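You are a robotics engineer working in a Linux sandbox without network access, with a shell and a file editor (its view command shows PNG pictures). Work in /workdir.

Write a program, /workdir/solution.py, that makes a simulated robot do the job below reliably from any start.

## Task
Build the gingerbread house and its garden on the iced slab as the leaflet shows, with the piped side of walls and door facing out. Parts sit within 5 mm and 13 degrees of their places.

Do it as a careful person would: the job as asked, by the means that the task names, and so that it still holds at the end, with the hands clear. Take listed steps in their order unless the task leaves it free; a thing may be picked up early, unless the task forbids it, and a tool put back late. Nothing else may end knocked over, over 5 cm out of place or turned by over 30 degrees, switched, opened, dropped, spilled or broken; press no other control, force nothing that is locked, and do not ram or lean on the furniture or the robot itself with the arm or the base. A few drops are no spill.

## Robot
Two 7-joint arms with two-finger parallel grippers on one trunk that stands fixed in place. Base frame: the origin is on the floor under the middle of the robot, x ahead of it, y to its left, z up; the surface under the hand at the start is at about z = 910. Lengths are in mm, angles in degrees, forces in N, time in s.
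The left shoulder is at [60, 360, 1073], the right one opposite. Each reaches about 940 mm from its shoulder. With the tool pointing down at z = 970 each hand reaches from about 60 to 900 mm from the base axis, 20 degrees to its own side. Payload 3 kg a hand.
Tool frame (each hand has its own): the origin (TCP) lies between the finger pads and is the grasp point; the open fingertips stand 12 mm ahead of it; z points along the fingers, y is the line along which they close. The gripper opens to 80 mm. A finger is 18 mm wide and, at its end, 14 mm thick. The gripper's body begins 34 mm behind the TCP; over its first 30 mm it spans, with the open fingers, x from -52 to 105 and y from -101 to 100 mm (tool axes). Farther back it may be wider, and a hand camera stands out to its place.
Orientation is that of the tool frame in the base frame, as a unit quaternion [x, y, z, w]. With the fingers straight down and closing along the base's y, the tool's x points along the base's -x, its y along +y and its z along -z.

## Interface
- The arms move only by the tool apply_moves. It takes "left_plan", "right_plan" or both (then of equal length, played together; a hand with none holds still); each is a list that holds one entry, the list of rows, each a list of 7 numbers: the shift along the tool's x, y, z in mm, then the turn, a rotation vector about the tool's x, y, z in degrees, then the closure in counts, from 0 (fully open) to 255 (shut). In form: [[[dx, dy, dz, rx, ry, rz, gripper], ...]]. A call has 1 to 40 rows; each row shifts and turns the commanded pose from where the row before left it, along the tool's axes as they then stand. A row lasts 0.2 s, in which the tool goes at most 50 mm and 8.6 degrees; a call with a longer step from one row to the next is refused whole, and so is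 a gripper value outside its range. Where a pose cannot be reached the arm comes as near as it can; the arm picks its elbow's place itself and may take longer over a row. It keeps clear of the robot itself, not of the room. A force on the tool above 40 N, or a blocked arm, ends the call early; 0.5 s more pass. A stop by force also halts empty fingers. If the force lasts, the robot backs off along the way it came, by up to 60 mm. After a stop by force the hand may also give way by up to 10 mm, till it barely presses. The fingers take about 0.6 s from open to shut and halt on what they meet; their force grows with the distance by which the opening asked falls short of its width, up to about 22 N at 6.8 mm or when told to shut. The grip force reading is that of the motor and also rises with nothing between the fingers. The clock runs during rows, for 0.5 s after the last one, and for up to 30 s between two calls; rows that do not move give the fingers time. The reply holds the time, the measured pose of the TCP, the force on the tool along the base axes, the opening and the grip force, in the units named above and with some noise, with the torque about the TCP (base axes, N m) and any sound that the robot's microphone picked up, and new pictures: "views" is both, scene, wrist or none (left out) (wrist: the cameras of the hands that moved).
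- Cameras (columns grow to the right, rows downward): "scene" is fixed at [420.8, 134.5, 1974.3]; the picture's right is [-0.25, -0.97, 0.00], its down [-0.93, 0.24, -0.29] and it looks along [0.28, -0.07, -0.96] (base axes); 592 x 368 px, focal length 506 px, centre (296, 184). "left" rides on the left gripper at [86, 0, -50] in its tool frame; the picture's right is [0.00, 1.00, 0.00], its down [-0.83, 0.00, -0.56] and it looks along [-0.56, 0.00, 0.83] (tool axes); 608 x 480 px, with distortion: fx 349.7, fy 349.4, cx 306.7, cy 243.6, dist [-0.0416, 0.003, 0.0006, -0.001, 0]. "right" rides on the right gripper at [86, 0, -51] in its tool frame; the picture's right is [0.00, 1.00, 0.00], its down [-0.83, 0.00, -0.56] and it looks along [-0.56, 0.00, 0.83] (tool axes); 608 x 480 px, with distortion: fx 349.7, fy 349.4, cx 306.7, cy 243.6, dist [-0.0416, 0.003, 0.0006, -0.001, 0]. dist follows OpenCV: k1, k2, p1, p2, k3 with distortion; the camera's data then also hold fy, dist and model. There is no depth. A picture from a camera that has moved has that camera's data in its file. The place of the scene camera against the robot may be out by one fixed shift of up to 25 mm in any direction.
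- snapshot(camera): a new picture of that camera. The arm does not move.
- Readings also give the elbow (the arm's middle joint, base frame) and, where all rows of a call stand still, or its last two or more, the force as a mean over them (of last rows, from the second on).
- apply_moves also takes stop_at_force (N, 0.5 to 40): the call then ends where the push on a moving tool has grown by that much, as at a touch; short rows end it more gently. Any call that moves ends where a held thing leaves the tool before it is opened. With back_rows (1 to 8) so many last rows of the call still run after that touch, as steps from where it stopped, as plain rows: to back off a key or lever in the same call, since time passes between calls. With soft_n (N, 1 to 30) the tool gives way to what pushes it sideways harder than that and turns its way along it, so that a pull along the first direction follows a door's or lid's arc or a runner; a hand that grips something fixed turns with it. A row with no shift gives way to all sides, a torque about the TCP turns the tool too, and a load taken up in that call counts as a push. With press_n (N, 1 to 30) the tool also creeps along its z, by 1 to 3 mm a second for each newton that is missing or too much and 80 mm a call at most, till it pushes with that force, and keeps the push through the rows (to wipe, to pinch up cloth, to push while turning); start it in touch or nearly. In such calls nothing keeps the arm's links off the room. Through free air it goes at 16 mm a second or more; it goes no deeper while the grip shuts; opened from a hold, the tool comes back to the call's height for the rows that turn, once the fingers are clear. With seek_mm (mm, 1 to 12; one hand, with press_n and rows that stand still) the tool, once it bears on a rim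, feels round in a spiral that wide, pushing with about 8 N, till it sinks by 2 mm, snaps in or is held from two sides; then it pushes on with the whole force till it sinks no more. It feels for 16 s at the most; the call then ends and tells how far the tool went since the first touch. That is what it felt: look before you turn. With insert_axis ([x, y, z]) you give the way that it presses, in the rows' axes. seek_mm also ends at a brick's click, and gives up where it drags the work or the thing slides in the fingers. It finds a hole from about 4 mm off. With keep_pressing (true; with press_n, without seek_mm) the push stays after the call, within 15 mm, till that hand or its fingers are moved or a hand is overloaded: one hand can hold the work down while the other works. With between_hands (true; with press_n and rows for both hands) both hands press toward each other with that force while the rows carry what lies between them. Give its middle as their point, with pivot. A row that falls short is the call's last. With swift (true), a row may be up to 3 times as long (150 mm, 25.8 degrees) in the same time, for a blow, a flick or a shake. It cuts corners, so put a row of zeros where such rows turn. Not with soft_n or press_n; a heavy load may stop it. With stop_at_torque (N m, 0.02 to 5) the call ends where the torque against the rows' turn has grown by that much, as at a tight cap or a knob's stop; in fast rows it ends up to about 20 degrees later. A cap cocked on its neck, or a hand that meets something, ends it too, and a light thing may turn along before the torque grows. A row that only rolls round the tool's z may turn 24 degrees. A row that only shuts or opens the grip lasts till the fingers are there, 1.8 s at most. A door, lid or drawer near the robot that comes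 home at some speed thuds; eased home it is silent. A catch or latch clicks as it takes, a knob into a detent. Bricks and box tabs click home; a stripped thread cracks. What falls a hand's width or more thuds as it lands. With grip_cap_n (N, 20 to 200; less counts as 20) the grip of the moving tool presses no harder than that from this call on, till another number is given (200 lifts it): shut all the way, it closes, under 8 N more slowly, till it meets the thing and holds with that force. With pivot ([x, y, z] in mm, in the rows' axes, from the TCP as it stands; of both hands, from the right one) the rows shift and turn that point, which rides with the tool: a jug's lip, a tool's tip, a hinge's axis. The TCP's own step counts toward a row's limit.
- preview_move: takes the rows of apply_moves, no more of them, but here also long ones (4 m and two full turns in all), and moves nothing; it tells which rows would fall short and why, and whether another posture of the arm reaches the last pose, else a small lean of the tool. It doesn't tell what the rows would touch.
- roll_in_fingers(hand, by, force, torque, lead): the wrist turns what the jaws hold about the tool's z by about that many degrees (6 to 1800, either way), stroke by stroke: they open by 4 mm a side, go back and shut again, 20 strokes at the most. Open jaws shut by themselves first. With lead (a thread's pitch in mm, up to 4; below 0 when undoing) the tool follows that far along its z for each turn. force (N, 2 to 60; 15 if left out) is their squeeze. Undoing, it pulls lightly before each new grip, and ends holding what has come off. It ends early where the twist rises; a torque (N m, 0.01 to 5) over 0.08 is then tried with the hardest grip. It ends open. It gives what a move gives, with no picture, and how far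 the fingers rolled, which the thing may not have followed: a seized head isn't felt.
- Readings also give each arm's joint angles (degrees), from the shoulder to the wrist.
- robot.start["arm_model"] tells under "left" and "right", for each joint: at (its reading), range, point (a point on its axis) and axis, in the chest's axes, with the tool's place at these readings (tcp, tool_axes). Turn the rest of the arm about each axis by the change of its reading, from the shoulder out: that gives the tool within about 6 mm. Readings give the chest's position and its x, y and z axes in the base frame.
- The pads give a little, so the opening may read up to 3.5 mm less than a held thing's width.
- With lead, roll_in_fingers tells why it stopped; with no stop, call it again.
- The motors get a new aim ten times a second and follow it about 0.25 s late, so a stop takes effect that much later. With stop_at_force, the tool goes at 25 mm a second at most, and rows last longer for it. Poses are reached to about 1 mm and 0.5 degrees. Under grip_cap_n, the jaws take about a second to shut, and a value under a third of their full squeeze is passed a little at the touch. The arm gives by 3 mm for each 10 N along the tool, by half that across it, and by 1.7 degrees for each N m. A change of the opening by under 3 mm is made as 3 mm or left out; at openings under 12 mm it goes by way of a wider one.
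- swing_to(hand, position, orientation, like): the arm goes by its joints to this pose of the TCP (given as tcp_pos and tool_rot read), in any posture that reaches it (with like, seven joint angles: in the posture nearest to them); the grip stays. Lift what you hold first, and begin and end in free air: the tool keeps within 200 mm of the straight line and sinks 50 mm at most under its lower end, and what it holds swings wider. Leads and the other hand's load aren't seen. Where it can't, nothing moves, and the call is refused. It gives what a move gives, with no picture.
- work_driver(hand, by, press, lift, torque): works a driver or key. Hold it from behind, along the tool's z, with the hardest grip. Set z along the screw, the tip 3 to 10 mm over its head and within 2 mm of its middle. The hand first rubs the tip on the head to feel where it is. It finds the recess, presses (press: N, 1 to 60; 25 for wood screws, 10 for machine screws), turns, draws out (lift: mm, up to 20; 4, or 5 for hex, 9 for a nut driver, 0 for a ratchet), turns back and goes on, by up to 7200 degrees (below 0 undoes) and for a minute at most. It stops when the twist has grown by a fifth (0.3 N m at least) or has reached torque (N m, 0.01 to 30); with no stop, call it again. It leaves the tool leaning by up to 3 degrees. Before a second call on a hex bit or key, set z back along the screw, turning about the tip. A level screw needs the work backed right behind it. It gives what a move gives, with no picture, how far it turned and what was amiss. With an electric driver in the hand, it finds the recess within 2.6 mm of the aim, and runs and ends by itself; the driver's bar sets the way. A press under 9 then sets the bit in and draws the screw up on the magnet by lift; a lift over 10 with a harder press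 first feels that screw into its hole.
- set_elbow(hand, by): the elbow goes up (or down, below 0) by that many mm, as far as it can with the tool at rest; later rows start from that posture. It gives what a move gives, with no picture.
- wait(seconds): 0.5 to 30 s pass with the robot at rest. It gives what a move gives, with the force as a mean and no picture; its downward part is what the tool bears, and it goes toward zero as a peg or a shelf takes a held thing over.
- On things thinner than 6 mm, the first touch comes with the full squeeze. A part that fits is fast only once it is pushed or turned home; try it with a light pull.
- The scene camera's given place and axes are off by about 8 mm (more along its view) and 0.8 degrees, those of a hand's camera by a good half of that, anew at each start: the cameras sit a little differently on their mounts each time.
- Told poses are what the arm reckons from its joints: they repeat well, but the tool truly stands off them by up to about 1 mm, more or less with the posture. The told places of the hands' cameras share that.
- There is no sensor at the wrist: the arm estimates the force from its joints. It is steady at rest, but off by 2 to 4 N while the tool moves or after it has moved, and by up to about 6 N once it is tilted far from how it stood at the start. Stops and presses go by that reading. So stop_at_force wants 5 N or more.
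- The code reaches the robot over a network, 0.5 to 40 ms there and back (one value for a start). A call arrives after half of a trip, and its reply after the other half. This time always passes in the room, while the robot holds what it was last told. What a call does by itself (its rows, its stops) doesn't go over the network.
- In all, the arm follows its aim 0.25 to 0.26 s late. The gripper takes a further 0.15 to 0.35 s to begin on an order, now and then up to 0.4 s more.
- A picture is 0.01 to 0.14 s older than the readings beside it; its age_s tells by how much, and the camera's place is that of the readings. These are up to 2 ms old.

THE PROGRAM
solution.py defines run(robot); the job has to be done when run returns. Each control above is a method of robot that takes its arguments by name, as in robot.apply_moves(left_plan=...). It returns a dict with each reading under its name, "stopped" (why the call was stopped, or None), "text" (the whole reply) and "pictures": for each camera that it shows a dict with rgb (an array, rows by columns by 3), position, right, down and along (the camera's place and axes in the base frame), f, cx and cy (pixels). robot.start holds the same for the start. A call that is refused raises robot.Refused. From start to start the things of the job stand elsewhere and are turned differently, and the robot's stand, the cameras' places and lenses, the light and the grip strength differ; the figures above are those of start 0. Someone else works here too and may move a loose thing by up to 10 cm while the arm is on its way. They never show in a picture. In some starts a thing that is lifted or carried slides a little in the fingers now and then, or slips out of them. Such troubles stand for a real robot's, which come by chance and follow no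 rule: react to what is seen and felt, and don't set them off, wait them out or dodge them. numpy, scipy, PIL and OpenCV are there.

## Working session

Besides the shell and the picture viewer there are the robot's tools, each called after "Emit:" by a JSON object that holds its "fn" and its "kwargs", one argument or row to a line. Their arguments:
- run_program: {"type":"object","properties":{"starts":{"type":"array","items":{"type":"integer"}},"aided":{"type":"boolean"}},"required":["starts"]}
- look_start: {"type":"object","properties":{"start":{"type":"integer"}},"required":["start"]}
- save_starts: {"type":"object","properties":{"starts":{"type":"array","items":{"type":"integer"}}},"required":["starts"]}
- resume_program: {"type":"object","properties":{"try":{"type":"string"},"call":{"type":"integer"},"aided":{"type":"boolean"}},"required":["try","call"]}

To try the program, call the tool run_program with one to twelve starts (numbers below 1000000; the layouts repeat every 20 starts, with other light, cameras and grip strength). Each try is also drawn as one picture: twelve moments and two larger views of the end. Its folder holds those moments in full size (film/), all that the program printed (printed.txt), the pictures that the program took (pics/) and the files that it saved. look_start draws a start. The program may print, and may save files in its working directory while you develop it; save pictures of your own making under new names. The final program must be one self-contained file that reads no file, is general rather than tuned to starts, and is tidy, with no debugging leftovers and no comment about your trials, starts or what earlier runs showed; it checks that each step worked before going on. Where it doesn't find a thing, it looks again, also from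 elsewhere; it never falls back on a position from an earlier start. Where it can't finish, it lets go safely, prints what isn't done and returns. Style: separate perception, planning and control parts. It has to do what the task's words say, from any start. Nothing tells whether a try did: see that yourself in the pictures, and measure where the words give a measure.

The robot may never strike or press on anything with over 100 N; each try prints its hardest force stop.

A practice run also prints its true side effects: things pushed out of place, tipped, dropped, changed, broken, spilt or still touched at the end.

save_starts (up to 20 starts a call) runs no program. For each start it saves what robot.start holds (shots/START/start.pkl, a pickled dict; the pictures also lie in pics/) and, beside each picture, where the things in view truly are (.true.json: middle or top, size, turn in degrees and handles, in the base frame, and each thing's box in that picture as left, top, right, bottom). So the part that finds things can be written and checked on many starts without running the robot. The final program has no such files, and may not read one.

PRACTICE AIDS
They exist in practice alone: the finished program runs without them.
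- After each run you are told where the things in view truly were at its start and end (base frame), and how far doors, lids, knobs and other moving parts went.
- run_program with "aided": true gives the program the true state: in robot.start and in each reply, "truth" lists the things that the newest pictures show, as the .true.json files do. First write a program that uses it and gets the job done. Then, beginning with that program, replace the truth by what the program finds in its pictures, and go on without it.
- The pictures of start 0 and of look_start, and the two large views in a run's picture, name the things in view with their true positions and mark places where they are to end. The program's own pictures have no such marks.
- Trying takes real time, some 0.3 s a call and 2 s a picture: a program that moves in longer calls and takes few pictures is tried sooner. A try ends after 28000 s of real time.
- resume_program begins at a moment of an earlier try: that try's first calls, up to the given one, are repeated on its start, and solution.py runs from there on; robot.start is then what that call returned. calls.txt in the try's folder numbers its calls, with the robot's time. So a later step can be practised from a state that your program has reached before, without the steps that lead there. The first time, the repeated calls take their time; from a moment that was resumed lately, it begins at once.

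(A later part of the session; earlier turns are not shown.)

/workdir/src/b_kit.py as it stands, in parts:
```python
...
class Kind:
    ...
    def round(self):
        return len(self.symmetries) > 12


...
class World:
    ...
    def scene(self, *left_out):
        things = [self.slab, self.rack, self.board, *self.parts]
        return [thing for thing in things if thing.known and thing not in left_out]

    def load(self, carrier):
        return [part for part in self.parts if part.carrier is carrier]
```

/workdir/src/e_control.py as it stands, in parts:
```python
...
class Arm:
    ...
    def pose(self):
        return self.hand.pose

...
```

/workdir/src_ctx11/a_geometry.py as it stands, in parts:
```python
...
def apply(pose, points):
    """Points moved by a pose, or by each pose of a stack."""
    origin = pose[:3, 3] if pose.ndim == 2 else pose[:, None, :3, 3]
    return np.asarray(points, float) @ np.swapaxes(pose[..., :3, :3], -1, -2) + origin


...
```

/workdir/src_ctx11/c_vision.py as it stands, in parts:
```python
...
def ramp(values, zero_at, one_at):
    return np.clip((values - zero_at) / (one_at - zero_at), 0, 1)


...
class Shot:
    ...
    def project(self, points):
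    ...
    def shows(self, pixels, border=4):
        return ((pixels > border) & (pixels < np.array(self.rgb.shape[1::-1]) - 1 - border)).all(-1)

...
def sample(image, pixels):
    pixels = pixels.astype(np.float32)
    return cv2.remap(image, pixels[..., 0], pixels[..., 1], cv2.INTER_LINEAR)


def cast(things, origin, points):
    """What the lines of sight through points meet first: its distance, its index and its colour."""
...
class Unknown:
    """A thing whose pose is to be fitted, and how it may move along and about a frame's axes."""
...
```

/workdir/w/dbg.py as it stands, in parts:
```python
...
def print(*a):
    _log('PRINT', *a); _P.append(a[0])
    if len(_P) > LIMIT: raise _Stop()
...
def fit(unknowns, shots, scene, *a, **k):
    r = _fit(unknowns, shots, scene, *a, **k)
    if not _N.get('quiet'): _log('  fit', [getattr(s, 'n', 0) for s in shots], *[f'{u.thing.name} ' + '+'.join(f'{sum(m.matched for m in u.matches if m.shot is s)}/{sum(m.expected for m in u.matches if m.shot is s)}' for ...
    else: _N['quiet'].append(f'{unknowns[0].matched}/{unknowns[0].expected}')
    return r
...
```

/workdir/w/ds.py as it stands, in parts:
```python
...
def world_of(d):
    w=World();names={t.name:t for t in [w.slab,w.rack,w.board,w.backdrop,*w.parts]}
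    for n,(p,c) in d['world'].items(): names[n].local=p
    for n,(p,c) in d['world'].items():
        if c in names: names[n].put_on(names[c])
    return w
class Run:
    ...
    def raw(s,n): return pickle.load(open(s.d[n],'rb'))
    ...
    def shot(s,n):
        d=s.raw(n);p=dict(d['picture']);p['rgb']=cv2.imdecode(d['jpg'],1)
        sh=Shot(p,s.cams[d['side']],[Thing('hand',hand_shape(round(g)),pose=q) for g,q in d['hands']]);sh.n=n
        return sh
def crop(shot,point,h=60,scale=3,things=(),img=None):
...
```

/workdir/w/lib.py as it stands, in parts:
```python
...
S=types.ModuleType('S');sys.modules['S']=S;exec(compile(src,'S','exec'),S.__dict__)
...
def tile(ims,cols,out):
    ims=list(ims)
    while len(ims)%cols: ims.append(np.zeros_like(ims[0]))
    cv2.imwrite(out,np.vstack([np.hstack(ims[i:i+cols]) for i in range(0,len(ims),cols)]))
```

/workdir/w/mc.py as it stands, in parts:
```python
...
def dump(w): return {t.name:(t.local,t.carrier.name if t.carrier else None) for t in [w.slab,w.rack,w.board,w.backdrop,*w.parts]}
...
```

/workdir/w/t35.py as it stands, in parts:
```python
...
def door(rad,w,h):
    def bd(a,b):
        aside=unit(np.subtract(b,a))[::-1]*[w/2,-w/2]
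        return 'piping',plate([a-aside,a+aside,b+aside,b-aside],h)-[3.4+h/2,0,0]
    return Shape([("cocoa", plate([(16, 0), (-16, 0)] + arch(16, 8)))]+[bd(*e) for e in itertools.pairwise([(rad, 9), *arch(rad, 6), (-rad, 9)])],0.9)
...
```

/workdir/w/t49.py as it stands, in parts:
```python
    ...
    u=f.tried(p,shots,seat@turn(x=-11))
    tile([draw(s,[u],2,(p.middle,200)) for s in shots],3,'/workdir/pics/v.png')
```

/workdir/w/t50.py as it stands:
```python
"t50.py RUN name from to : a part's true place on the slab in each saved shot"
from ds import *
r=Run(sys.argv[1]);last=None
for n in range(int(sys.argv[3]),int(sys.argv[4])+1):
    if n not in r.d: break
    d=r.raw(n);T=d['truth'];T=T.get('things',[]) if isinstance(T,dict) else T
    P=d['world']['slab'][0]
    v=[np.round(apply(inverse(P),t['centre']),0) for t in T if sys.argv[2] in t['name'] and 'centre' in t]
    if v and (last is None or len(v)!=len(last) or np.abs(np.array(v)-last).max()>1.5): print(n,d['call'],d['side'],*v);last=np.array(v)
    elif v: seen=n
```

```bash
cd /workdir && cat > w/cl.sh <<'EOF'
#!/bin/bash
# cl.sh run fromcall tocall [grep -v] : compact log
awk -v a=$2 -v b=$3 '{n=substr($1,2)+0} n>=a && n<=b' /workdir/runs/$1/log.txt | sed -E 's/ size .*//; s/  */ /g; s/-0\. /0 /g; s/ 0\. / 0 /g; s/( [0-9]+\/[0-9]+){4,}/ ../; s/([0-9]\.[0-9])[0-9]+ /\1 /g' | grep -Ev "IN PLACE.*True| fit |opening|${4:-XXXX}" | cut -c1-${W:-230}
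EOF
chmod +x w/cl.sh; w/cl.sh 035_start145 420 646; echo; w/cl.sh 035_start132 430 758
```

```text
[425 124s] DROP at [644.6 131.6 984.09]
[426 124s] PRINT Setback (lowering the door): forced drop.
[430 124s] holds left False (32,) 80.0 0.2
[430 124s] PRINT Setback (set in the door): it slipped out of the fingers.
[430 124s] ===== set in the door
[436 128s] recognise [122, 123, 124] door 0.6 .. [647.2 157.3 935.12] x [-1. 0.0 -0.09] z [ 0.0 -0.0 -1. ] belief-truth [ 1.2 -8.7 -8.88]
[436 136s] recognise [122, 123, 124] door 0.6 .. [647.2 157.1 935.09] x [-1. 0.0 -0.09] z [ 0.0 -0.0 -1. ] belief-truth [ 1.2 -8.8 -8.91]
[461 147s] recognise [131, 132, 133] door 0.6 .. [646.5 155.5 934.62] x [-1. 0.0 -0.06] z [ 0.0 -0.1 -0.99] belief-truth [ 0.5 -10.4 -9.38]
[461 155s] recognise [131, 132, 133] door 0.7 .. [646.7 155.7 934.55] x [-1. 0.0 -0.06] z [ 0.0 -0.1 -0.99] belief-truth [ 0.7 -10.3 -9.45]
[461 161s] plan door | left g3.2 c0.0 gap25 at[ 0 -2.1 -0.42] z[ 0.0 0.2 -0.96] | left g3.2 c4.4 gap25 at[ 0 -2.1 -0.42] z[-0.3 -0.9 0.14] | right g3.0 c4.4 gap50 at[-7.5 0 27. ] z[ 0.1 0.8 -0.5 ] | right g3.0 c1.9 gap50 at[-7.5 0
[467 161s] feel left short 0.6 [0. 0.6 2.7]
[479 169s] measured [-136.8 19.3 153.6 -27.2 -80.8 147. ] in hand [ 2.1 0.4 -0.0 -0.5 -2.1 0.03] belief-truth [-2.4 -2.9 10.17]
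[482 176s] measured [-136.3 19.2 153.2 -27.6 -81.1 146.92] in hand [ 2.4 0.3 -0.0 -0.4 -1.8 0.3 ] belief-truth [-2.4 -2.8 9.62]
[485 176s] feel right short 2.9 [-0.9 -1.5 -4.9]
[488 176s] holds right False (32, 0.5) 48.6 20.5
[500 176s] feel left short 0.4 [-0.9 2.6 1.4]
[505 176s] PRINT Setback (set in the door): the fingers find no hold on it.
[505 176s] ===== set in the door
[512 179s] recognise [139, 140, 141] door 0.7 .. [648.5 156.6 934.19] x [-0.9 0.0 -0.09] z [ 0.0 -0.1 -0.99] belief-truth [ 1.5 -8.3 -9.81]
[512 188s] recognise [139, 140, 141] door 0.6 .. [649.2 156.5 934.31] x [-0.9 0.0 -0.13] z [ 0.1 -0.0 -0.99] belief-truth [ 2.2 -8.4 -9.69]
[532 198s] recognise [148, 149, 150] door 0.7 .. [648.9 156.5 934.27] x [-0.9 0.0 -0.11] z [ 0.1 -0.1 -0.99] belief-truth [ 1.9 -8.4 -9.73]
[532 206s] recognise [148, 149, 150] door 0.6 .. [648.8 157.6 934.11] x [-0.9 0.0 -0.1 ] z [ 0.1 -0.0 -0.99] belief-truth [ 1.8 -7.3 -9.89]
[532 212s] plan door | left g3.2 c0.0 gap25 at[ 0 -1.7 -0.13] z[ 0.1 0.2 -0.96] | left g3.2 c4.6 gap25 at[ 0 -1.7 -0.13] z[-0.3 -0.9 0.19] | right g3.0 c4.6 gap50 at[-7.5 0 27. ] z[ 0.1 0.8 -0.5 ] | right g3.0 c1.8 gap50 at[-7.5 0
[538 212s] feel left short 0.3 [-1.3 1.3 0.8]
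[550 220s] measured [-137.4 17.8 158.8 -28.3 -90.0 142.2 ] in hand [0.5 0.3 1.9 0.2 4.8 0.2 ] belief-truth [-4.2 -6.8 8.6 ]
[553 226s] measured [-137.4 17.7 158.8 -28.4 -90.1 142.15] in hand [0.5 0.3 1.9 0.3 4.8 0.23] belief-truth [-4.2 -6.8 8.62]
[556 226s] feel right short 0.9 [2. 1.8 0 ]
[559 227s] holds right False (32, 0.5) 43.0 18.4
[570 227s] feel left short 0.7 [0.8 3.4 0.2]
[575 227s] PRINT Setback (set in the door): the fingers find no hold on it.
[575 227s] ===== set in the door
[582 231s] recognise [156, 157, 158] door 0.6 .. [650.7 156.1 934.18] x [-1. 0.0 -0.08] z [ 0.0 -0.0 -1. ] belief-truth [ 1.7 -7.9 -9.82]
[582 240s] recognise [156, 157, 158] door 0.7 .. [651.1 156.2 934.38] x [-0.9 0.0 -0.1 ] z [ 0.1 -0.0 -0.99] belief-truth [ 2.1 -7.7 -9.62]
[604 251s] recognise [165, 166, 167] door 0.7 .. [651.6 156.4 934.8 ] x [-0.9 0.0 -0.12] z [ 0.1 -0.0 -0.99] belief-truth [ 2.6 -7.5 -9.2 ]
[604 259s] recognise [165, 166, 167] door 0.6 .. [650.8 156.3 934.65] x [-1. 0.0 -0.09] z [ 0.0 -0.0 -1. ] belief-truth [ 1.8 -7.6 -9.35]
[604 266s] plan door | left g3.2 c0.0 gap25 at[ 0 -1.6 -0.1 ] z[ 0.1 0.2 -0.96] | left g3.2 c4.6 gap25 at[ 0 -1.6 -0.1 ] z[-0.3 -0.9 0.2 ] | right g3.0 c4.6 gap50 at[-7.5 0 27. ] z[ 0.1 0.8 -0.5 ] | right g3.0 c1.9 gap50 at[-7.5 0
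[610 266s] feel left short 0.6 [-1.3 1.4 -0.1]
[622 273s] measured [-137.3 18.4 160.2 -28. -89.2 142.57] in hand [-0.8 0.5 1.2 -0.0 4. -0.28] belief-truth [-3.3 -5.1 10.28]
[625 279s] measured [-136.4 16.4 152.5 -24.0 -55.3 155.77] in hand [ 7.5 0.6 0.7 -0.2 -20.9 0.05] belief-truth [-1.8 -0.4 11.07]
[628 279s] feel right short 0.6 [-1.4 0.8 -0.4]
[631 279s] holds right False (32, 0.5) 41.9 18.0
[641 280s] TEXT ["stopped in row 6 (left hand): the force on the tool changed by as much as was asked; the commanded pose now lies on the row's line, as far along as the tool got"]
[641 280s] feel left short 5.9 [-1.5 1.7 0.2]
[646 280s] PRINT Setback (set in the door): the fingers find no hold on it.
[646 280s] PRINT FAILED set in the door
[646 280s] ===== set in the right roof panel

[432 149s] DROP at [657.1 167.2 985.41]
[433 149s] PRINT Setback (lowering the door): forced drop.
[437 149s] holds left False (32,) 80.0 0.1
[437 149s] PRINT Setback (set in the door): it slipped out of the fingers.
[437 149s] ===== set in the door
[443 152s] recognise [126, 127, 128] door 0.6 .. [657.4 166.4 934.61] x [ 1. -0.0 0 ] z [0 0 1.] belief-truth [ 0.4 -0.5 -0.39]
[443 160s] recognise [126, 127, 128] door 0.6 .. [657.3 166.4 934.7 ] x [ 1. -0.0 0 ] z [0 0 1.] belief-truth [ 0.3 -0.5 -0.3 ]
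[462 170s] recognise [135, 136, 137] door 0.5 .. [657.4 166.5 934.48] x [ 1. -0.0 0 ] z [0 0.0 1. ] belief-truth [ 0.4 -0.4 -0.52]
[462 179s] recognise [135, 136, 137] door 0.5 .. [657.4 166.5 934.47] x [ 1. -0.0 0 ] z [0 0.0 1. ] belief-truth [ 0.4 -0.4 -0.53]
[474 185s] recognise [141, 142, 143] door 0.5 .. [657.5 166.3 934.25] x [ 1. -0.0 0 ] z [0 0 1.] belief-truth [ 0.5 -0.6 -0.75]
[474 194s] recognise [141, 142, 143] door 0.5 .. [657.5 166.3 934.23] x [ 1. -0.0 0 ] z [0 0 1.] belief-truth [ 0.5 -0.6 -0.77]
[489 201s] recognise [147, 148, 149] door 0.5 .. [657.3 166.4 934.54] x [ 1. -0.0 0 ] z [0 0.0 1. ] belief-truth [ 0.3 -0.5 -0.46]
[489 208s] recognise [147, 148, 149] door 0.5 .. [657.3 166.4 934.45] x [ 1. -0.0 0 ] z [0 0.0 1. ] belief-truth [ 0.3 -0.6 -0.55]
[502 214s] recognise [153, 154, 155] door 0.5 .. [675.7 26.8 927.84] x [0.0 0.0 1. ] z [-0.3 0.9 0 ] belief-truth [ 18.7 -140.1 -7.16]
[502 223s] recognise [153, 154, 155] door 0.7 .. [678.9 25.9 919.6 ] x [0 0.4 0.89] z [-0.1 0.8 -0.45] belief-truth [ 21.9 -141.0 -15.4 ]
[502 226s] plan door NONE
[502 229s] plan door NONE
[502 232s] plan door NONE
[502 246s] PRINT Setback (set in the door): no hand can take it as it lies.
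[502 246s] ===== set in the door
[509 250s] recognise [156, 157, 158] door 0.0 .. [709.9 -21.0 913.5 ] x [0 0 1.] z [ 0.9 -0.2 0 ] belief-truth [ 52.9 -188.0 -21.5 ]
[509 258s] recognise [156, 157, 158] door 0.0 .. [709.9 -21.0 913.5 ] x [0 0 1.] z [ 0.9 -0.2 0 ] belief-truth [ 52.9 -188.0 -21.5 ]
[521 265s] recognise [162, 163, 164] door 0.5 .. [657.6 166.4 934.45] x [ 1. -0.0 0 ] z [0 0.0 1. ] belief-truth [ 0.6 -0.5 -0.55]
[521 274s] recognise [162, 163, 164] door 0.5 .. [657.7 166.4 934.36] x [ 1. -0.0 0 ] z [0 0.0 1. ] belief-truth [ 0.7 -0.5 -0.64]
[527 278s] recognise [165, 166, 167] door 0.0 .. [ 621.8 -207.7 914.6 ] x [0 0.0 -1. ] z [-0.6 0.7 0.01] belief-truth [ -35.1 -374.7 -20.4 ]
[527 287s] recognise [165, 166, 167] door 0.1 .. [ 624.8 -200.9 913.07] x [0 0 -1.] z [-0.6 0.7 0 ] belief-truth [ -32.1 -367.9 -21.93]
[539 294s] recognise [171, 172, 173] door 0.6 .. [657.5 166.3 934.19] x [ 1. -0.0 0 ] z [0 0 1.] belief-truth [ 0.5 -0.6 -0.81]
[539 303s] recognise [171, 172, 173] door 0.6 .. [657.5 166.3 934.33] x [ 1. -0.0 0 ] z [0 0 1.] belief-truth [ 0.5 -0.6 -0.67]
[561 314s] recognise [180, 181, 182] door 0.5 .. [657.3 166.2 934.52] x [ 1. -0.0 0 ] z [0 0.0 1. ] belief-truth [ 0.3 -0.7 -0.48]
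[561 322s] recognise [180, 181, 182] door 0.5 .. [657.3 166.2 934.51] x [ 1. -0.0 0 ] z [0 0.0 1. ] belief-truth [ 0.3 -0.7 -0.49]
[573 328s] recognise [186, 187, 188] door 0.4 .. [671.9 162.2 907.31] x [ 0.1 -0.0 0.99] z [-0.0 -1. -0.01] belief-truth [ 14.9 -4.7 -27.69]
[573 336s] recognise [186, 187, 188] door 0.4 .. [672.0 160.8 906.84] x [ 0.1 -0.0 0.99] z [-0.0 -1. -0.01] belief-truth [ 15.0 -6.1 -28.16]
[585 342s] recognise [192, 193, 194] door 0.6 .. [657.6 166.2 934.49] x [ 1. -0.0 0 ] z [0 0 1.] belief-truth [ 0.6 -0.7 -0.51]
[585 350s] recognise [192, 193, 194] door 0.6 .. [657.7 166.2 934.44] x [ 1. -0.0 0 ] z [0 0 1.] belief-truth [ 0.7 -0.7 -0.56]
[585 356s] plan door NONE
[585 360s] plan door NONE
[585 364s] plan door NONE
[591 365s] TEXT ["stopped in row 6 (left hand): the force on the tool changed by as much as was asked; the commanded pose now lies on the row's line, as far along as the tool got"]
[591 365s] feel left short 4.0 [ 1.1 -0.3 0.9]
[600 369s] recognise [196, 197, 198] door 0.2 .. [519.9 121.4 926.39] x [ 0.0 -0.0 1. ] z [0. 1. 0.04] belief-truth [-114.0 -46.5 13.39]
[614 375s] recognise [202, 203, 204] door 0.5 .. [634.2 167.8 913.22] x [0.0 0 1. ] z [-1. 0.0 0.01] belief-truth [ 0.2 -0.1 0.22]
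[614 384s] recognise [202, 203, 204] door 0.5 .. [634.2 167.8 913.4 ] x [0.0 0 1. ] z [-1. 0.0 0.01] belief-truth [ 0.2 -0.1 0.4 ]
[620 387s] recognise [205, 206, 207] door 0.2 .. [296. 88.4 909.17] x [-0.0 -0.1 0.99] z [ 0.0 -0.9 -0.13] belief-truth [-338. -79.5 -3.83]
[620 394s] recognise [205, 206, 207] door 0.4 .. [310.7 97.9 880.34] x [ 0.9 -0.0 0.16] z [-0.0 0.9 0.32] belief-truth [-323.3 -70.0 -32.66]
[632 400s] recognise [211, 212, 213] door 0.4 .. [632.9 172.1 918.66] x [0.1 0 0.99] z [-0.9 0.0 0.12] belief-truth [-1.1 4.1 5.66]
[632 408s] recognise [211, 212, 213] door 0.4 .. [632.9 172.0 918.66] x [0.1 0 0.99] z [-0.9 0.0 0.12] belief-truth [-1.1 4.0 5.66]
[639 412s] recognise [214, 215, 216] door 0.0 .. [716.5 -9.5 919.5] x [0. 0 1.] z [0 -1. 0.] belief-truth [ 82.5 -177.5 6.5]
[639 421s] recognise [214, 215, 216] door 0.0 .. [716.5 -9.5 919.5] x [0. 0 1.] z [0 -1. 0.] belief-truth [ 82.5 -177.5 6.5]
[651 427s] recognise [220, 221, 222] door 0.0 .. [706.5 359.5 925.5] x [ 0 0 -1.] z [ 0.2 -0.9 0 ] belief-truth [ 72.5 191.5 12.5]
[651 436s] recognise [220, 221, 222] door 0.9 .. [712.1 366.5 919.5 ] x [ 0.8 -0.0 0.48] z [0.0 1. 0.02] belief-truth [ 78.1 198.5 6.5 ]
[651 440s] plan door NONE
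[651 443s] plan door NONE
[651 447s] plan door NONE
[657 449s] feel left short 0.4 [ 0.7 0.3 -0.3]
[666 452s] recognise [224, 225, 226] door 0.0 .. [687.6 244.0 925.5 ] x [0 0 -1.] z [-0.2 0.9 0 ] belief-truth [53.6 76.0 12.5 ]
[666 461s] recognise [224, 225, 226] door 0.9 .. [700.2 246.9 912.13] x [-0.7 0.0 -0.66] z [ 0.6 0.1 -0.74] belief-truth [66.2 78.9 -0.87]
[666 465s] plan door NONE
[666 469s] plan door NONE
[666 473s] plan door NONE
[672 476s] feel left short 1.2 [ 0.7 -1.1 0.9]
[674 476s] PRINT Setback (set in the door): no hand can take it to its place.
[674 476s] ===== set in the door
[681 479s] recognise [228, 229, 230] door 0.0 .. [667.4 234.9 925.5 ] x [ 0 0 -1.] z [ 0.7 -0.7 0 ] belief-truth [33.4 66.9 12.5 ]
[681 488s] recognise [228, 229, 230] door 0.0 .. [667.4 234.9 925.5 ] x [ 0 0 -1.] z [ 0.7 -0.7 0 ] belief-truth [33.4 66.9 12.5 ]
[693 494s] recognise [234, 235, 236] door 0.3 .. [811.4 228.8 928.12] x [-0.0 -0.1 0.99] z [-0.5 -0.8 -0.16] belief-truth [177.4 60.8 15.12]
[693 504s] recognise [234, 235, 236] door 0.4 .. [811.4 228.5 928.8 ] x [-0.0 -0.2 0.97] z [-0.5 -0.8 -0.2 ] belief-truth [177.4 60.5 15.8 ]
[699 508s] recognise [237, 238, 239] door 0.0 .. [656.4 246.4 925.5 ] x [0 0 -1.] z [0 -1. 0.] belief-truth [22.4 78.4 12.5 ]
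[699 518s] recognise [237, 238, 239] door 0.9 .. [670.1 243.8 912.53] x [-0.8 0.1 -0.51] z [ 0.5 -0.0 -0.86] belief-truth [36.1 75.8 -0.47]
[720 530s] recognise [246, 247, 248] door 0.8 .. [670.8 244.2 911.94] x [-0.8 0.1 -0.53] z [ 0.5 -0.0 -0.85] belief-truth [36.8 76.2 -1.06]
[720 534s] plan door NONE
[720 538s] plan door NONE
[720 542s] plan door NONE
[726 546s] feel left short 0.4 [ 0.5 -0.8 0.1]
[735 550s] recognise [250, 251, 252] door 0.0 .. [656.9 240.2 925.5 ] x [0 0 -1.] z [-0.5 -0.8 0 ] belief-truth [22.9 72.2 12.5 ]
[735 560s] recognise [250, 251, 252] door 0.8 .. [672.4 250.0 912.23] x [-0.8 0.1 -0.57] z [ 0.5 0.2 -0.78] belief-truth [38.4 82.0 -0.77]
[735 565s] plan door NONE
[735 570s] plan door NONE
[735 575s] plan door NONE
[741 579s] feel left short 0.2 [ 0 -0.2 -0.2]
[750 582s] recognise [254, 255, 256] door 0.0 .. [662.2 249.9 925.5 ] x [ 0 0. -1.] z [0.5 0.8 0 ] belief-truth [28.2 81.9 12.5 ]
[750 592s] recognise [254, 255, 256] door 0.7 .. [669.2 237.5 914.87] x [ 0.8 -0.1 0.57] z [ 0.4 -0.4 -0.76] belief-truth [35.2 69.5 1.87]
[750 596s] plan door NONE
[750 600s] plan door NONE
[750 605s] plan door NONE
[756 609s] feel left short 0.4 [ 0.3 -0.5 -0.4]
[758 609s] PRINT Setback (set in the door): no hand can take it to its place.
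[758 609s] PRINT FAILED set in the door
[758 609s] ===== set in the right roof panel
```

```bash
cd /workdir/w && cat > v2.py <<'EOF'
"v2.py RUN x,y,z n1 n2 ... [-h half] : crops round a point in saved shots"
from ds import *
a=sys.argv[1:];h=70
if '-h' in a: i=a.index('-h');h=int(a[i+1]);del a[i:i+2]
ims=[]
for n in a:
    if '_start' in n: r=Run(n)
    elif ',' in n: p=np.array(n.split(','),float)
    else: ims.append(cv2.resize(crop(r.shot(int(n)),p,h,3),(330,330),interpolation=cv2.INTER_AREA))
tile(ims,min(len(ims),3),'/workdir/pics/v.png')
EOF
python v2.py 035_start145 646,166,944 122 123 124 035_start132 657,167,935 126 127 128 634,168,913 202 203 204 -h 90
```

```text
(no output)
```

View /workdir/pics/v.png

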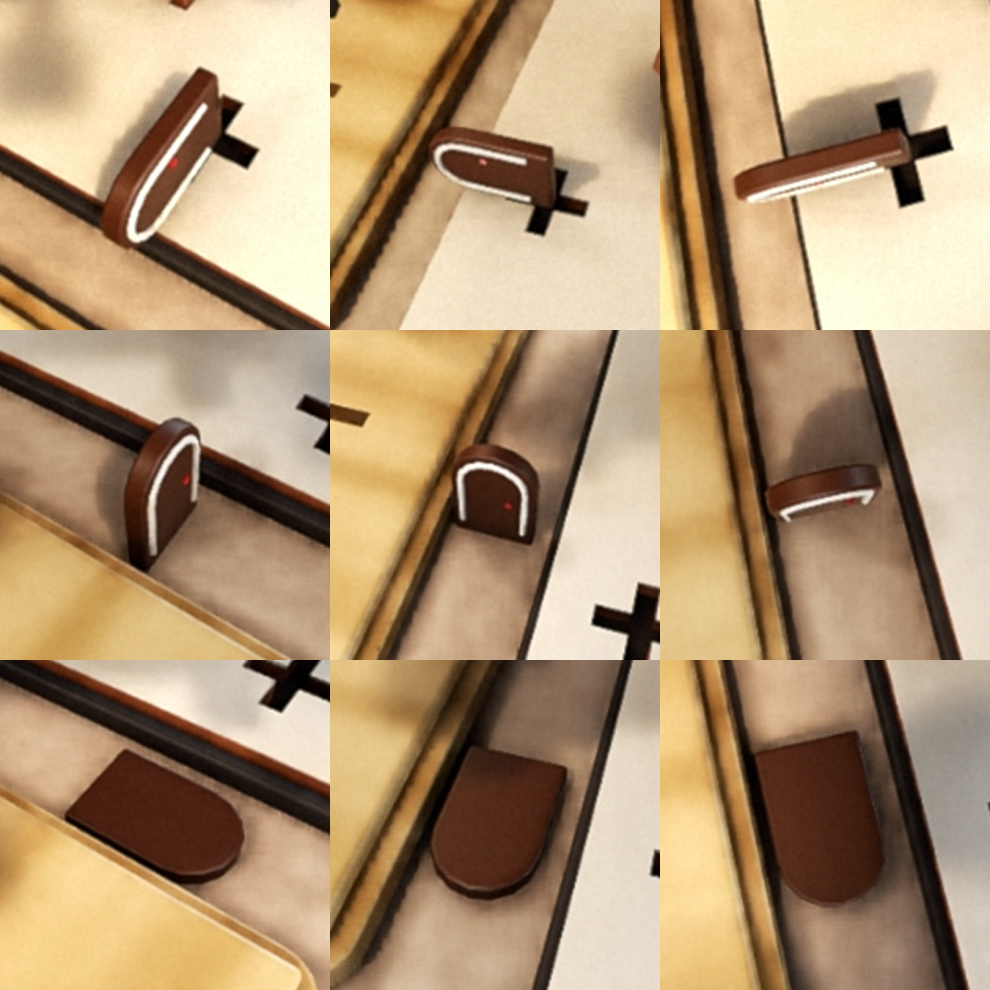

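```bash
cd /workdir && W=200 w/cl.sh 035_start138 20 160 "measured|feel" | grep -i -A3 wafer | head -30; echo ...; W=200 w/cl.sh 035_start138 670 730; echo; W=200 w/cl.sh 035_start138 800 892 | grep -v "wafer"; cd w; python t50.py 035_start138 wafer 1 400 | head
```

```text
[25 42s] ===== find the wafer roll
[31 46s] recognise [15, 16, 17] wafer roll 0.9 .. [ 491.1 -255.6 922.87] x [0 -0.1 -0.99] z [-0.6 0.7 -0.11] belief-truth [ 0.1 -0.6 -0.13]
[31 46s] ===== find the red gumdrop
[37 48s] recognise [18, 19, 20] red gumdrop 0.9 .. [ 700.3 -383.7 922.21] x [ 1. -0.0 -0.01] z [ 0.0 -0.0 1. ] 
[37 48s] ===== find the green gumdrop
--
[50 53s] ===== ready the wafer roll
[50 53s] ===== ready the red gumdrop
[50 53s] ===== ready the green gumdrop
[57 56s] recognise [27, 28, 29] green gumdrop 0.9 .. [650.5 -79.6 933.82] x [ 1. -0.0 0 ] z [0 0.0 1. ] 
...
[673 246s] feel left short 1.7 [-0.1 0.4 2.6]
[675 247s] measured [-0.4 -0.0 0.7 0.3 0.1 0.02] in hand [ 0.1 0.3 -1.5 0.0 0.0 0.38] belief-truth [ 0.4 -0.3 0.61]
[684 248s] ===== set in the wafer roll
[690 251s] recognise [194, 195, 196] wafer roll 0.1 .. [ 575.5 -256.8 915.03] x [ 0.1 0.0 -0.99] z [0.9 0.0 0.17] belief-truth [-102.4 105.1 -1.97]
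[702 257s] recognise [200, 201, 202] wafer roll 0.8 .. [ 677.8 -362.7 916.95] x [ 0.0 0.1 -0.98] z [ 0.9 -0.1 0 ] belief-truth [-0.1 -0.7 -0.05]
[702 268s] plan wafer roll NONE
[702 274s] plan wafer roll NONE
[702 274s] PRINT Setback (set in the wafer roll): no hand can take it as it lies.
[702 274s] ===== set in the wafer roll
[708 278s] recognise [203, 204, 205] wafer roll 0.9 .. [ 677.7 -362.7 917.09] x [ 0.0 0.2 -0.96] z [ 0.9 -0.1 0 ] belief-truth [-0.2 -0.7 0.09]
[729 293s] recognise [212, 213, 214] wafer roll 0.9 .. [ 677.6 -362.7 916.71] x [ 0.0 0.2 -0.96] z [ 0.9 -0.1 0 ] belief-truth [-0.3 -0.7 -0.29]
[729 303s] plan wafer roll NONE
[729 310s] plan wafer roll NONE
[729 310s] PRINT Setback (set in the wafer roll): no hand can take it as it lies.
[729 310s] ===== set in the wafer roll

[800 387s] DROP at [ 724.9 244.0 1013.8 ]
[801 387s] PRINT Setback (lowering the green tree): forced drop.
[805 387s] holds left False (7,) 80.0 0.1
[805 387s] PRINT Setback (set in the green tree): it slipped out of the fingers.
[805 387s] ===== set in the green tree
[811 393s] recognise [243, 244, 245] green tree 0.2 .. [729.6 193.7 944.72] x [0.9 0.1 0.18] z [-0.1 0.0 0.98] belief-truth [ 8.6 13.7 -4.28]
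[811 405s] recognise [243, 244, 245] green tree 0.8 .. [721.9 179.6 948.28] x [ 1. -0.0 0 ] z [-0.0 -0.9 -0.28] belief-truth [ 0.9 -0.3 -0.72]
[835 427s] TEXT ["stopped in row 7 (right hand): the force on the tool changed by as much as was asked; the commanded pose now lies on the row's line, as far along as the tool got"]
[835 427s] feel right short 7.3 [-0.1 -0.3 -0.1]
[836 427s] PRINT Setback (set in the green tree): the fingers met something on their way to it.
[836 427s] ===== set in the green tree
[842 433s] recognise [255, 256, 257] green tree 0.8 .. [721.9 179.7 947.95] x [ 1. -0.0 0 ] z [-0.0 -0.9 -0.28] belief-truth [ 0.9 -0.2 -1.05]
[860 469s] PRINT Setback (set in the green tree): no hand can take it as it lies.
[860 469s] ===== set in the green tree
[866 475s] recognise [266, 267, 268] green tree 0.8 .. [721.8 179.6 948.18] x [ 1. -0.0 0 ] z [-0.0 -0.9 -0.28] belief-truth [ 0.8 -0.3 -0.82]
[891 499s] TEXT ["stopped in row 8 (right hand): the force on the tool changed by as much as was asked; the commanded pose now lies on the row's line, as far along as the tool got"]
[891 499s] feel right short 7.3 [-0.9 -0.3 0 ]
[892 499s] PRINT Setback (set in the green tree): the fingers met something on their way to it.
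[892 499s] PRINT FAILED set in the green tree
[892 499s] ===== set in the white treeTraceback (most recent call last):
  File "/workdir/w/t50.py", line 7, in <module>
    P=d['world']['slab'][0]
      ~~~~~~~~~~^^^^^^^^
KeyError: 'slab'
```

```bash
cd /workdir && W=250 w/cl.sh 035_start130 273 510 "measured"; cd w; python t50.py 035_start130 "green tree" 1 300 | head
```

```text
[273 105s] DROP at [ 765.0 329.7 1061.1 ]
[274 105s] PRINT Setback (lowering the star gable): forced drop.
[278 105s] holds left False (7,) 79.6 0.0
[278 105s] PRINT Setback (set in the star gable): it slipped out of the fingers.
[278 105s] ===== set in the star gable
[284 112s] recognise [108, 109, 110] star gable 0.7 .. [814.9 345.4 933.38] x [0 0 -1.] z [ 1. 0.0 0 ] belief-truth [-0.0 0.4 0.38]
[284 130s] recognise [108, 109, 110] star gable 0.7 .. [814.9 345.4 933.39] x [0 0 -1.] z [ 1. 0.0 0 ] belief-truth [-0.0 0.4 0.39]
[306 140s] recognise [117, 118, 119] star gable 0.7 .. [814.7 345.4 933.42] x [0 0 -1.] z [ 1. 0.0 0 ] belief-truth [-0.2 0.4 0.42]
[306 157s] recognise [117, 118, 119] star gable 0.7 .. [814.8 345.5 933.27] x [0 0 -1.] z [ 1. 0.0 0 ] belief-truth [-0.1 0.5 0.27]
[306 159s] plan star gable NONE
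[306 160s] plan star gable NONE
[306 160s] plan star gable NONE
[312 162s] feel left short 2.8 [-1.5 0.1 7.4]
[321 169s] recognise [121, 122, 123] star gable 0.8 .. [844.9 398. 932.63] x [ 0.0 -0.0 -1. ] z [0.9 0.2 0 ] belief-truth [-0.0 1. -0.37]
[321 170s] plan star gable NONE
[321 171s] plan star gable NONE
[321 172s] plan star gable NONE
[327 174s] TEXT ["stopped in row 6 (left hand): the force on the tool changed by as much as was asked; the commanded pose now lies on the row's line, as far along as the tool got"]
[327 174s] feel left short 3.7 [0.1 2.1 2.6]
[336 180s] recognise [125, 126, 127] star gable 0.8 .. [847.9 400. 932.82] x [ 0.0 -0.0 -1. ] z [0.9 0.2 0 ] belief-truth [-0.1 1. -0.18]
[336 181s] plan star gable | left g3.6 c5.4 gap80 at[ -9.7 -50.0 33. ] z[ 0 0. -1.] | left g3.6 c1.5 gap80 at[ -9.7 -50.0 33. ] z[ 0.1 -0.4 -0.9 ] | right g0.2 c1.5 gap25 at[ 0 0. 72.] z[-0.5 0.7 -0.4 ] | right g0.2 c0.5 gap25 at[ 0 0. 72.] z[ 0 -0.2
[341 181s] feel left short 1.1 [1.3 2.7 2.6]
[359 196s] feel right short 0.4 [-2.5 -1.6 2.4]
[363 196s] TEXT ['heard: thud']
[389 199s] feel right short 1.2 [-0.6 -1.5 4.1]
[400 200s] ===== set in the left side wall
[404 201s] recognise [142, 143] left side wall 0.1 .. [739.2 388.4 951.69] x [-0.9 -0.1 -0.06] z [-0.0 0.0 1. ] belief-truth [ 20.2 -30.5 1.69]
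[406 204s] recognise [142, 143, 144] left side wall 0.8 .. [719.0 419.3 949.09] x [ 0.9 0.2 -0.01] z [0. 0.0 1. ] belief-truth [ 0.0 0.3 -0.91]
[406 206s] plan left side wall | left g3.2 c5.6 gap14 at[ 0 -5.6 53.89] z[ 0.0 -0.2 -0.97] | left g3.2 c0.0 gap25 at[ 0 -5.6 53.89] z[-0.2 0 -0.97]
[412 207s] feel left short 0.4 [1.3 0.9 0.7]
[433 208s] feel left short 0.7 [0.1 1.5 0.2]
[455 210s] feel left short 1.1 [-0.5 -0.1 3.7]
[466 210s] ===== set in the right side wall
[472 211s] recognise [161, 162] right side wall 0.0 .. [691. 380.9 954.05] x [-0.9 -0.3 -0.05] z [ 0.0 0.0 -1. ] belief-truth [-72. -49.0 4.05]
[474 214s] recognise [161, 162, 163] right side wall 0.0 .. [658.1 402.1 925.5 ] x [0 0 1.] z [ 0.2 -0.9 0 ] belief-truth [-104.8 -27.8 -24.5 ]
[474 224s] recognise [161, 162, 163] right side wall 0.7 .. [678.5 410.1 919.16] x [-0.9 -0.2 -0.09] z [ 0.2 -0.9 -0.07] belief-truth [-84.4 -19.8 -30.84]
[474 226s] plan right side wall | left g3.2 c1.6 gap25 at[ 0 -34.4 3.83] z[ 0.0 0.2 -0.96] | left g3.2 c1.0 gap25 at[ 0 -34.4 3.83] z[-0.1 -0.7 -0.64] | right g0.0 c1.0 gap25 at[ 0 0. 43.] z[-0.1 0.4 -0.86] | right g0.0 c0.0 gap25 at[ 0 0. 43.] z[0 0
[480 227s] feel left short 0.5 [0.1 0.9 1.1]
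[496 233s] feel left short 0.7 [1.3 1.7 0.2]
[501 233s] PRINT Setback (set in the right side wall): it is not seen in the fingers.
[501 233s] ===== set in the right side wall
[508 237s] recognise [167, 168, 169] right side wall 0.5 .. [685.7 408.5 920.01] x [-0.9 -0.2 -0.21] z [-0.2 0.9 -0.1 ] belief-truth [-80.3 -21.4 -29.99]
[508 248s] recognise [167, 168, 169] right side wall 0.5 .. [685.7 408.5 920.01] x [-0.9 -0.2 -0.22] z [ 0.2 -0.9 0.1 ] belief-truth [-80.2 -21.4 -29.99]Traceback (most recent call last):
  File "/workdir/w/t50.py", line 7, in <module>
    P=d['world']['slab'][0]
      ~~~~~~~~~~^^^^^^^^
KeyError: 'slab'
```

```bash
cd /workdir
ls runs | tr '\n' ' '; df -h /workdir | tail -1; cd w && cat > t53.py <<'EOF'
from ds import *
rows={}
rng=np.random.default_rng(0)
for run in sorted(glob.glob('/workdir/runs/02[3-8]_*')+glob.glob('/workdir/runs/035_*')):
    name=run.split('/')[-1]
    if not glob.glob(run+'/s[0-9]*.pkl'): continue
    r=Run(name);cnt=0
    for n in sorted(r.d)[8::3]:
        d=r.raw(n);T=d['truth'];T=T.get('things',[]) if isinstance(T,dict) else T
        T=[t for t in T if 'door' in t['name'] and 'choc' in t['name'] and 'centre' in t]
        if not T or 'door' not in d['world']: continue
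        w=world_of(d);p=w.parts[5]
        if np.linalg.norm(p.middle-T[0]['centre'])>2.2: continue
        s=r.shot(n);c=s.project(p.middle)
        if not s.shows(c,40) or np.linalg.norm(s.pose[:3,3]-p.middle)>330: continue
        g=np.mgrid[-60:61:2,-60:61:2].reshape(2,-1).T[:,::-1]+c.round()
        loc=np.c_[(g-s.centre)/s.focal,np.ones(len(g))];r2=(loc[:,:2]**2).sum(1,keepdims=True);loc[:,:2]/=1+s.distortion[0]*r2
        pts=apply(s.pose,loc*100);dep,own,col=cast([*w.scene(),*s.hands],s.pose[:3,3],pts)
        img=cv2.GaussianBlur(s.rgb,(0,0),0.6)*s.camera.gains;px=sample(img,g[None])[0];ok=s.shows(g)
        for k in set(col):
            m=cv2.erode(np.uint8((col==k)&ok).reshape(61,61),np.ones((3,3),np.uint8)).ravel()>0
            if m.sum()>5: rows.setdefault(k,[]).append(np.c_[px[m][rng.permutation(m.sum())[:60]],np.full(min(60,m.sum()),int(name[-3:])*1000+n)])
        cnt+=1
    print(name,cnt,end='; ')
pickle.dump({k:np.vstack(v) for k,v in rows.items()},open('door.pkl','wb'))
EOF
time python t53.py; python - <<'EOF'
import pickle,numpy as np,cv2
D=pickle.load(open('/workdir/w/door.pkl','rb'));ims=[]
for k in ('cocoa','','black','dark','hand','wood','brown','white'):
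    v=D[k][:,:3];L=np.log(v+12);w=L[:,0]-L[:,1];y=L[:,1]-L[:,2];g=v.mean(1);f=w-.4*y
    H=np.histogram2d(g,f,bins=(64,64),range=((0,200),(-.2,.8)))[0];im=cv2.applyColorMap(np.uint8(255*np.log1p(H)/np.log1p(H.max())),cv2.COLORMAP_INFERNO)
    im=cv2.resize(im,(256,256),interpolation=cv2.INTER_NEAREST)
    for x in (0,.18,.38): cv2.line(im,(int((x+.2)*256),0),(int((x+.2)*256),255),(0,255,0),1)
    for x in (62,105): cv2.line(im,(0,int(x/200*256)),(255,int(x/200*256)),(0,255,0),1)
    cv2.putText(im,k+str(len(v)),(150,245),0,.5,(255,255,255));ims.append(im)
cv2.imwrite('/workdir/pics/v.png',np.vstack([np.hstack(ims[:4]),np.hstack(ims[4:])]))
EOF
```

```text
002_start5 003_start0 005_start19 006_start19 007_start10 008_start42 008_start43 008_start47 008_start48 008_start49 008_start51 008_start53 008_start54 009_start0 010_start60 010_start61 010_start62 010_start66 010_start73 010_start75 011_start60 011_start61 012_start60 012_start61 013_start61 014_start60 014_start61 014_start66 015_start60 015_start85 015_start87 016_start101 016_start106 017_start107 017_start111 018_start107 019_start102 019_start113 020_start102 021_start102 022_start102 023_start122 023_start131 023_start139 024_start121 024_start123 024_start126 024_start128 025_start128 026_start128 027_start123 027_start129 027_start134 027_start135 027_start136 028_start140 028_start143 028_start144 028_start149 028_start155 029_start140 030_start140 031_start140 032_start140 033_start140 034_start144 035_start130 035_start132 035_start137 035_start138 035_start145 /dev/vda        252G  9.8G   72G  13% /
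023_start122 29; 023_start131 37; 023_start139 36; 024_start121 30; 024_start123 0; 024_start126 22; 024_start128 28; 025_start128 0; 027_start123 24; 027_start129 29; 027_start134 31; 027_start135 28; 027_start136 31; 028_start140 26; 028_start143 32; 028_start144 29; 028_start149 24; 028_start155 33; 035_start130 45; 035_start132 20; 035_start137 13; 035_start138 44; 035_start145 7; 
real	0m25.012s
user	0m44.657s
sys	0m0.493s
```

View /workdir/pics/v.png

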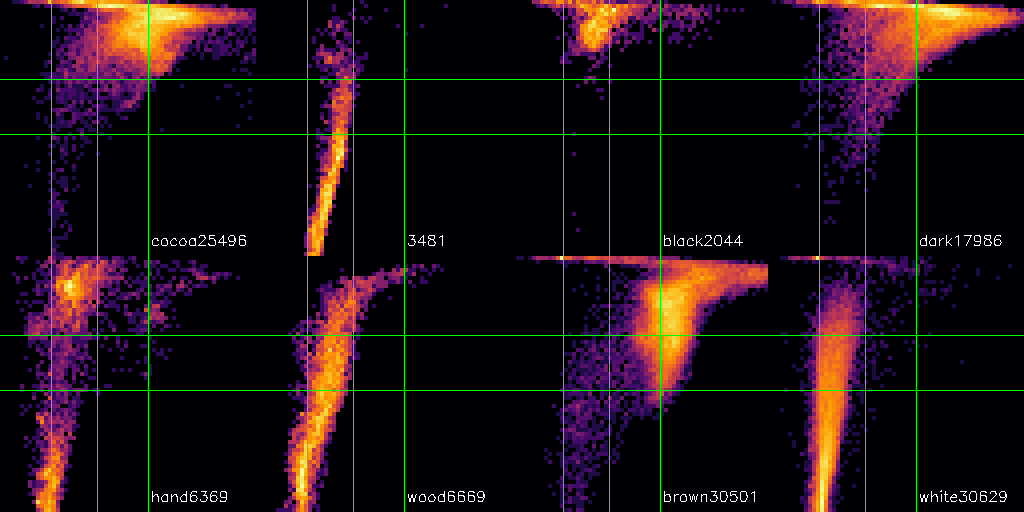

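```bash
cd /workdir/w && cat > t54.py <<'EOF'
from ds import *
old=S.colour_cue
def mk(f):
    def cue(rgb,colour):
        if colour!='cocoa': return old(rgb,colour)
        r,g,b=np.moveaxis(np.log(rgb+12),-1,0);return np.float32(f(r-g,g-b,rgb.mean(2)))
    return cue
V={'old':old,
 'a':mk(lambda w,y,g:ramp(w-.4*y+.3*ramp(g,60,10),.18,.38)*ramp(w-y,1,.6)),
 'b':mk(lambda w,y,g:ramp(w-.4*y+.3*ramp(g,45,10),.16,.34)*ramp(w-y,1,.6)),
 'c':mk(lambda w,y,g:ramp(w-.4*y+.3*ramp(g,100,0),.2,.45)*ramp(w-y,1,.6)),
 'd':mk(lambda w,y,g:ramp(w-.4*y-.2*np.log((g+5)/100),.2,.55)*ramp(w-y,1,.6)),
 'e':mk(lambda w,y,g:ramp(w-.5*y-.12*np.log((g+3)/100),.14,.38)*ramp(w-y,1,.6)),
 'f':mk(lambda w,y,g:ramp(w-.6*y-.2*np.log((g+3)/100),.15,.45)*ramp(w-y,1,.6))}
res={}
for run in sorted(glob.glob('/workdir/runs/02[3-8]_*')+glob.glob('/workdir/runs/035_*')):
    name=run.split('/')[-1]
    if not glob.glob(run+'/s[0-9]*.pkl'): continue
    r=Run(name)
    for n in sorted(r.d)[8:]:
        d=r.raw(n)
        if 'door' not in d['world']: continue
        car=d['world']['door'][1]
        if car in('slab','rack') and n%6: continue
        T=d['truth'];T=T.get('things',[]) if isinstance(T,dict) else T
        T=[t for t in T if 'chocolate door' in t['name'] and 'centre' in t]
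        if not T: continue
        w=world_of(d);p=w.parts[5];P=p.pose
        if np.linalg.norm(p.middle-T[0]['centre'])>2.2: continue
        s=r.shot(n);c=s.project(p.middle)
        if not s.shows(c,40) or np.linalg.norm(s.pose[:3,3]-p.middle)>330: continue
        row=[]
        for k,f in V.items():
            S.colour_cue=f;s.cues.pop('cocoa',0);s.error.value=np.zeros(6);p.pose=P
            u=Unknown(p,[1.5,1.5,1.5,2,2,2]);fit([u],[s],w.scene(),(5,3,2));m=[m for m in u.matches if m.colour=='cocoa'][0];row.append((m.matched,m.expected))
        res.setdefault(car,[]).append(row)
for k,v in res.items():
    v=np.array(v);q=v[...,0]/np.maximum(v[...,1],1);q=q[v[:,0,1]>10];print(k,len(q),'mean',q.mean(0),'p10',np.percentile(q,10,axis=0))
EOF
time python t54.py
```

```text
hand 70 mean [0.94 0.91 0.89 0.93 0.88 0.91 0.91] p10 [0.84 0.75 0.6  0.82 0.58 0.71 0.73]
None 74 mean [0.68 0.76 0.76 0.77 0.75 0.77 0.76] p10 [0.24 0.45 0.44 0.47 0.52 0.43 0.4 ]
slab 23 mean [0.5  0.66 0.65 0.67 0.59 0.67 0.62] p10 [0.   0.34 0.21 0.27 0.12 0.27 0.19]
rack 26 mean [0.66 0.87 0.87 0.88 0.85 0.87 0.85] p10 [0.4  0.64 0.65 0.69 0.64 0.64 0.65]
real	2m18.957s
user	2m11.561s
sys	0m4.452s
```

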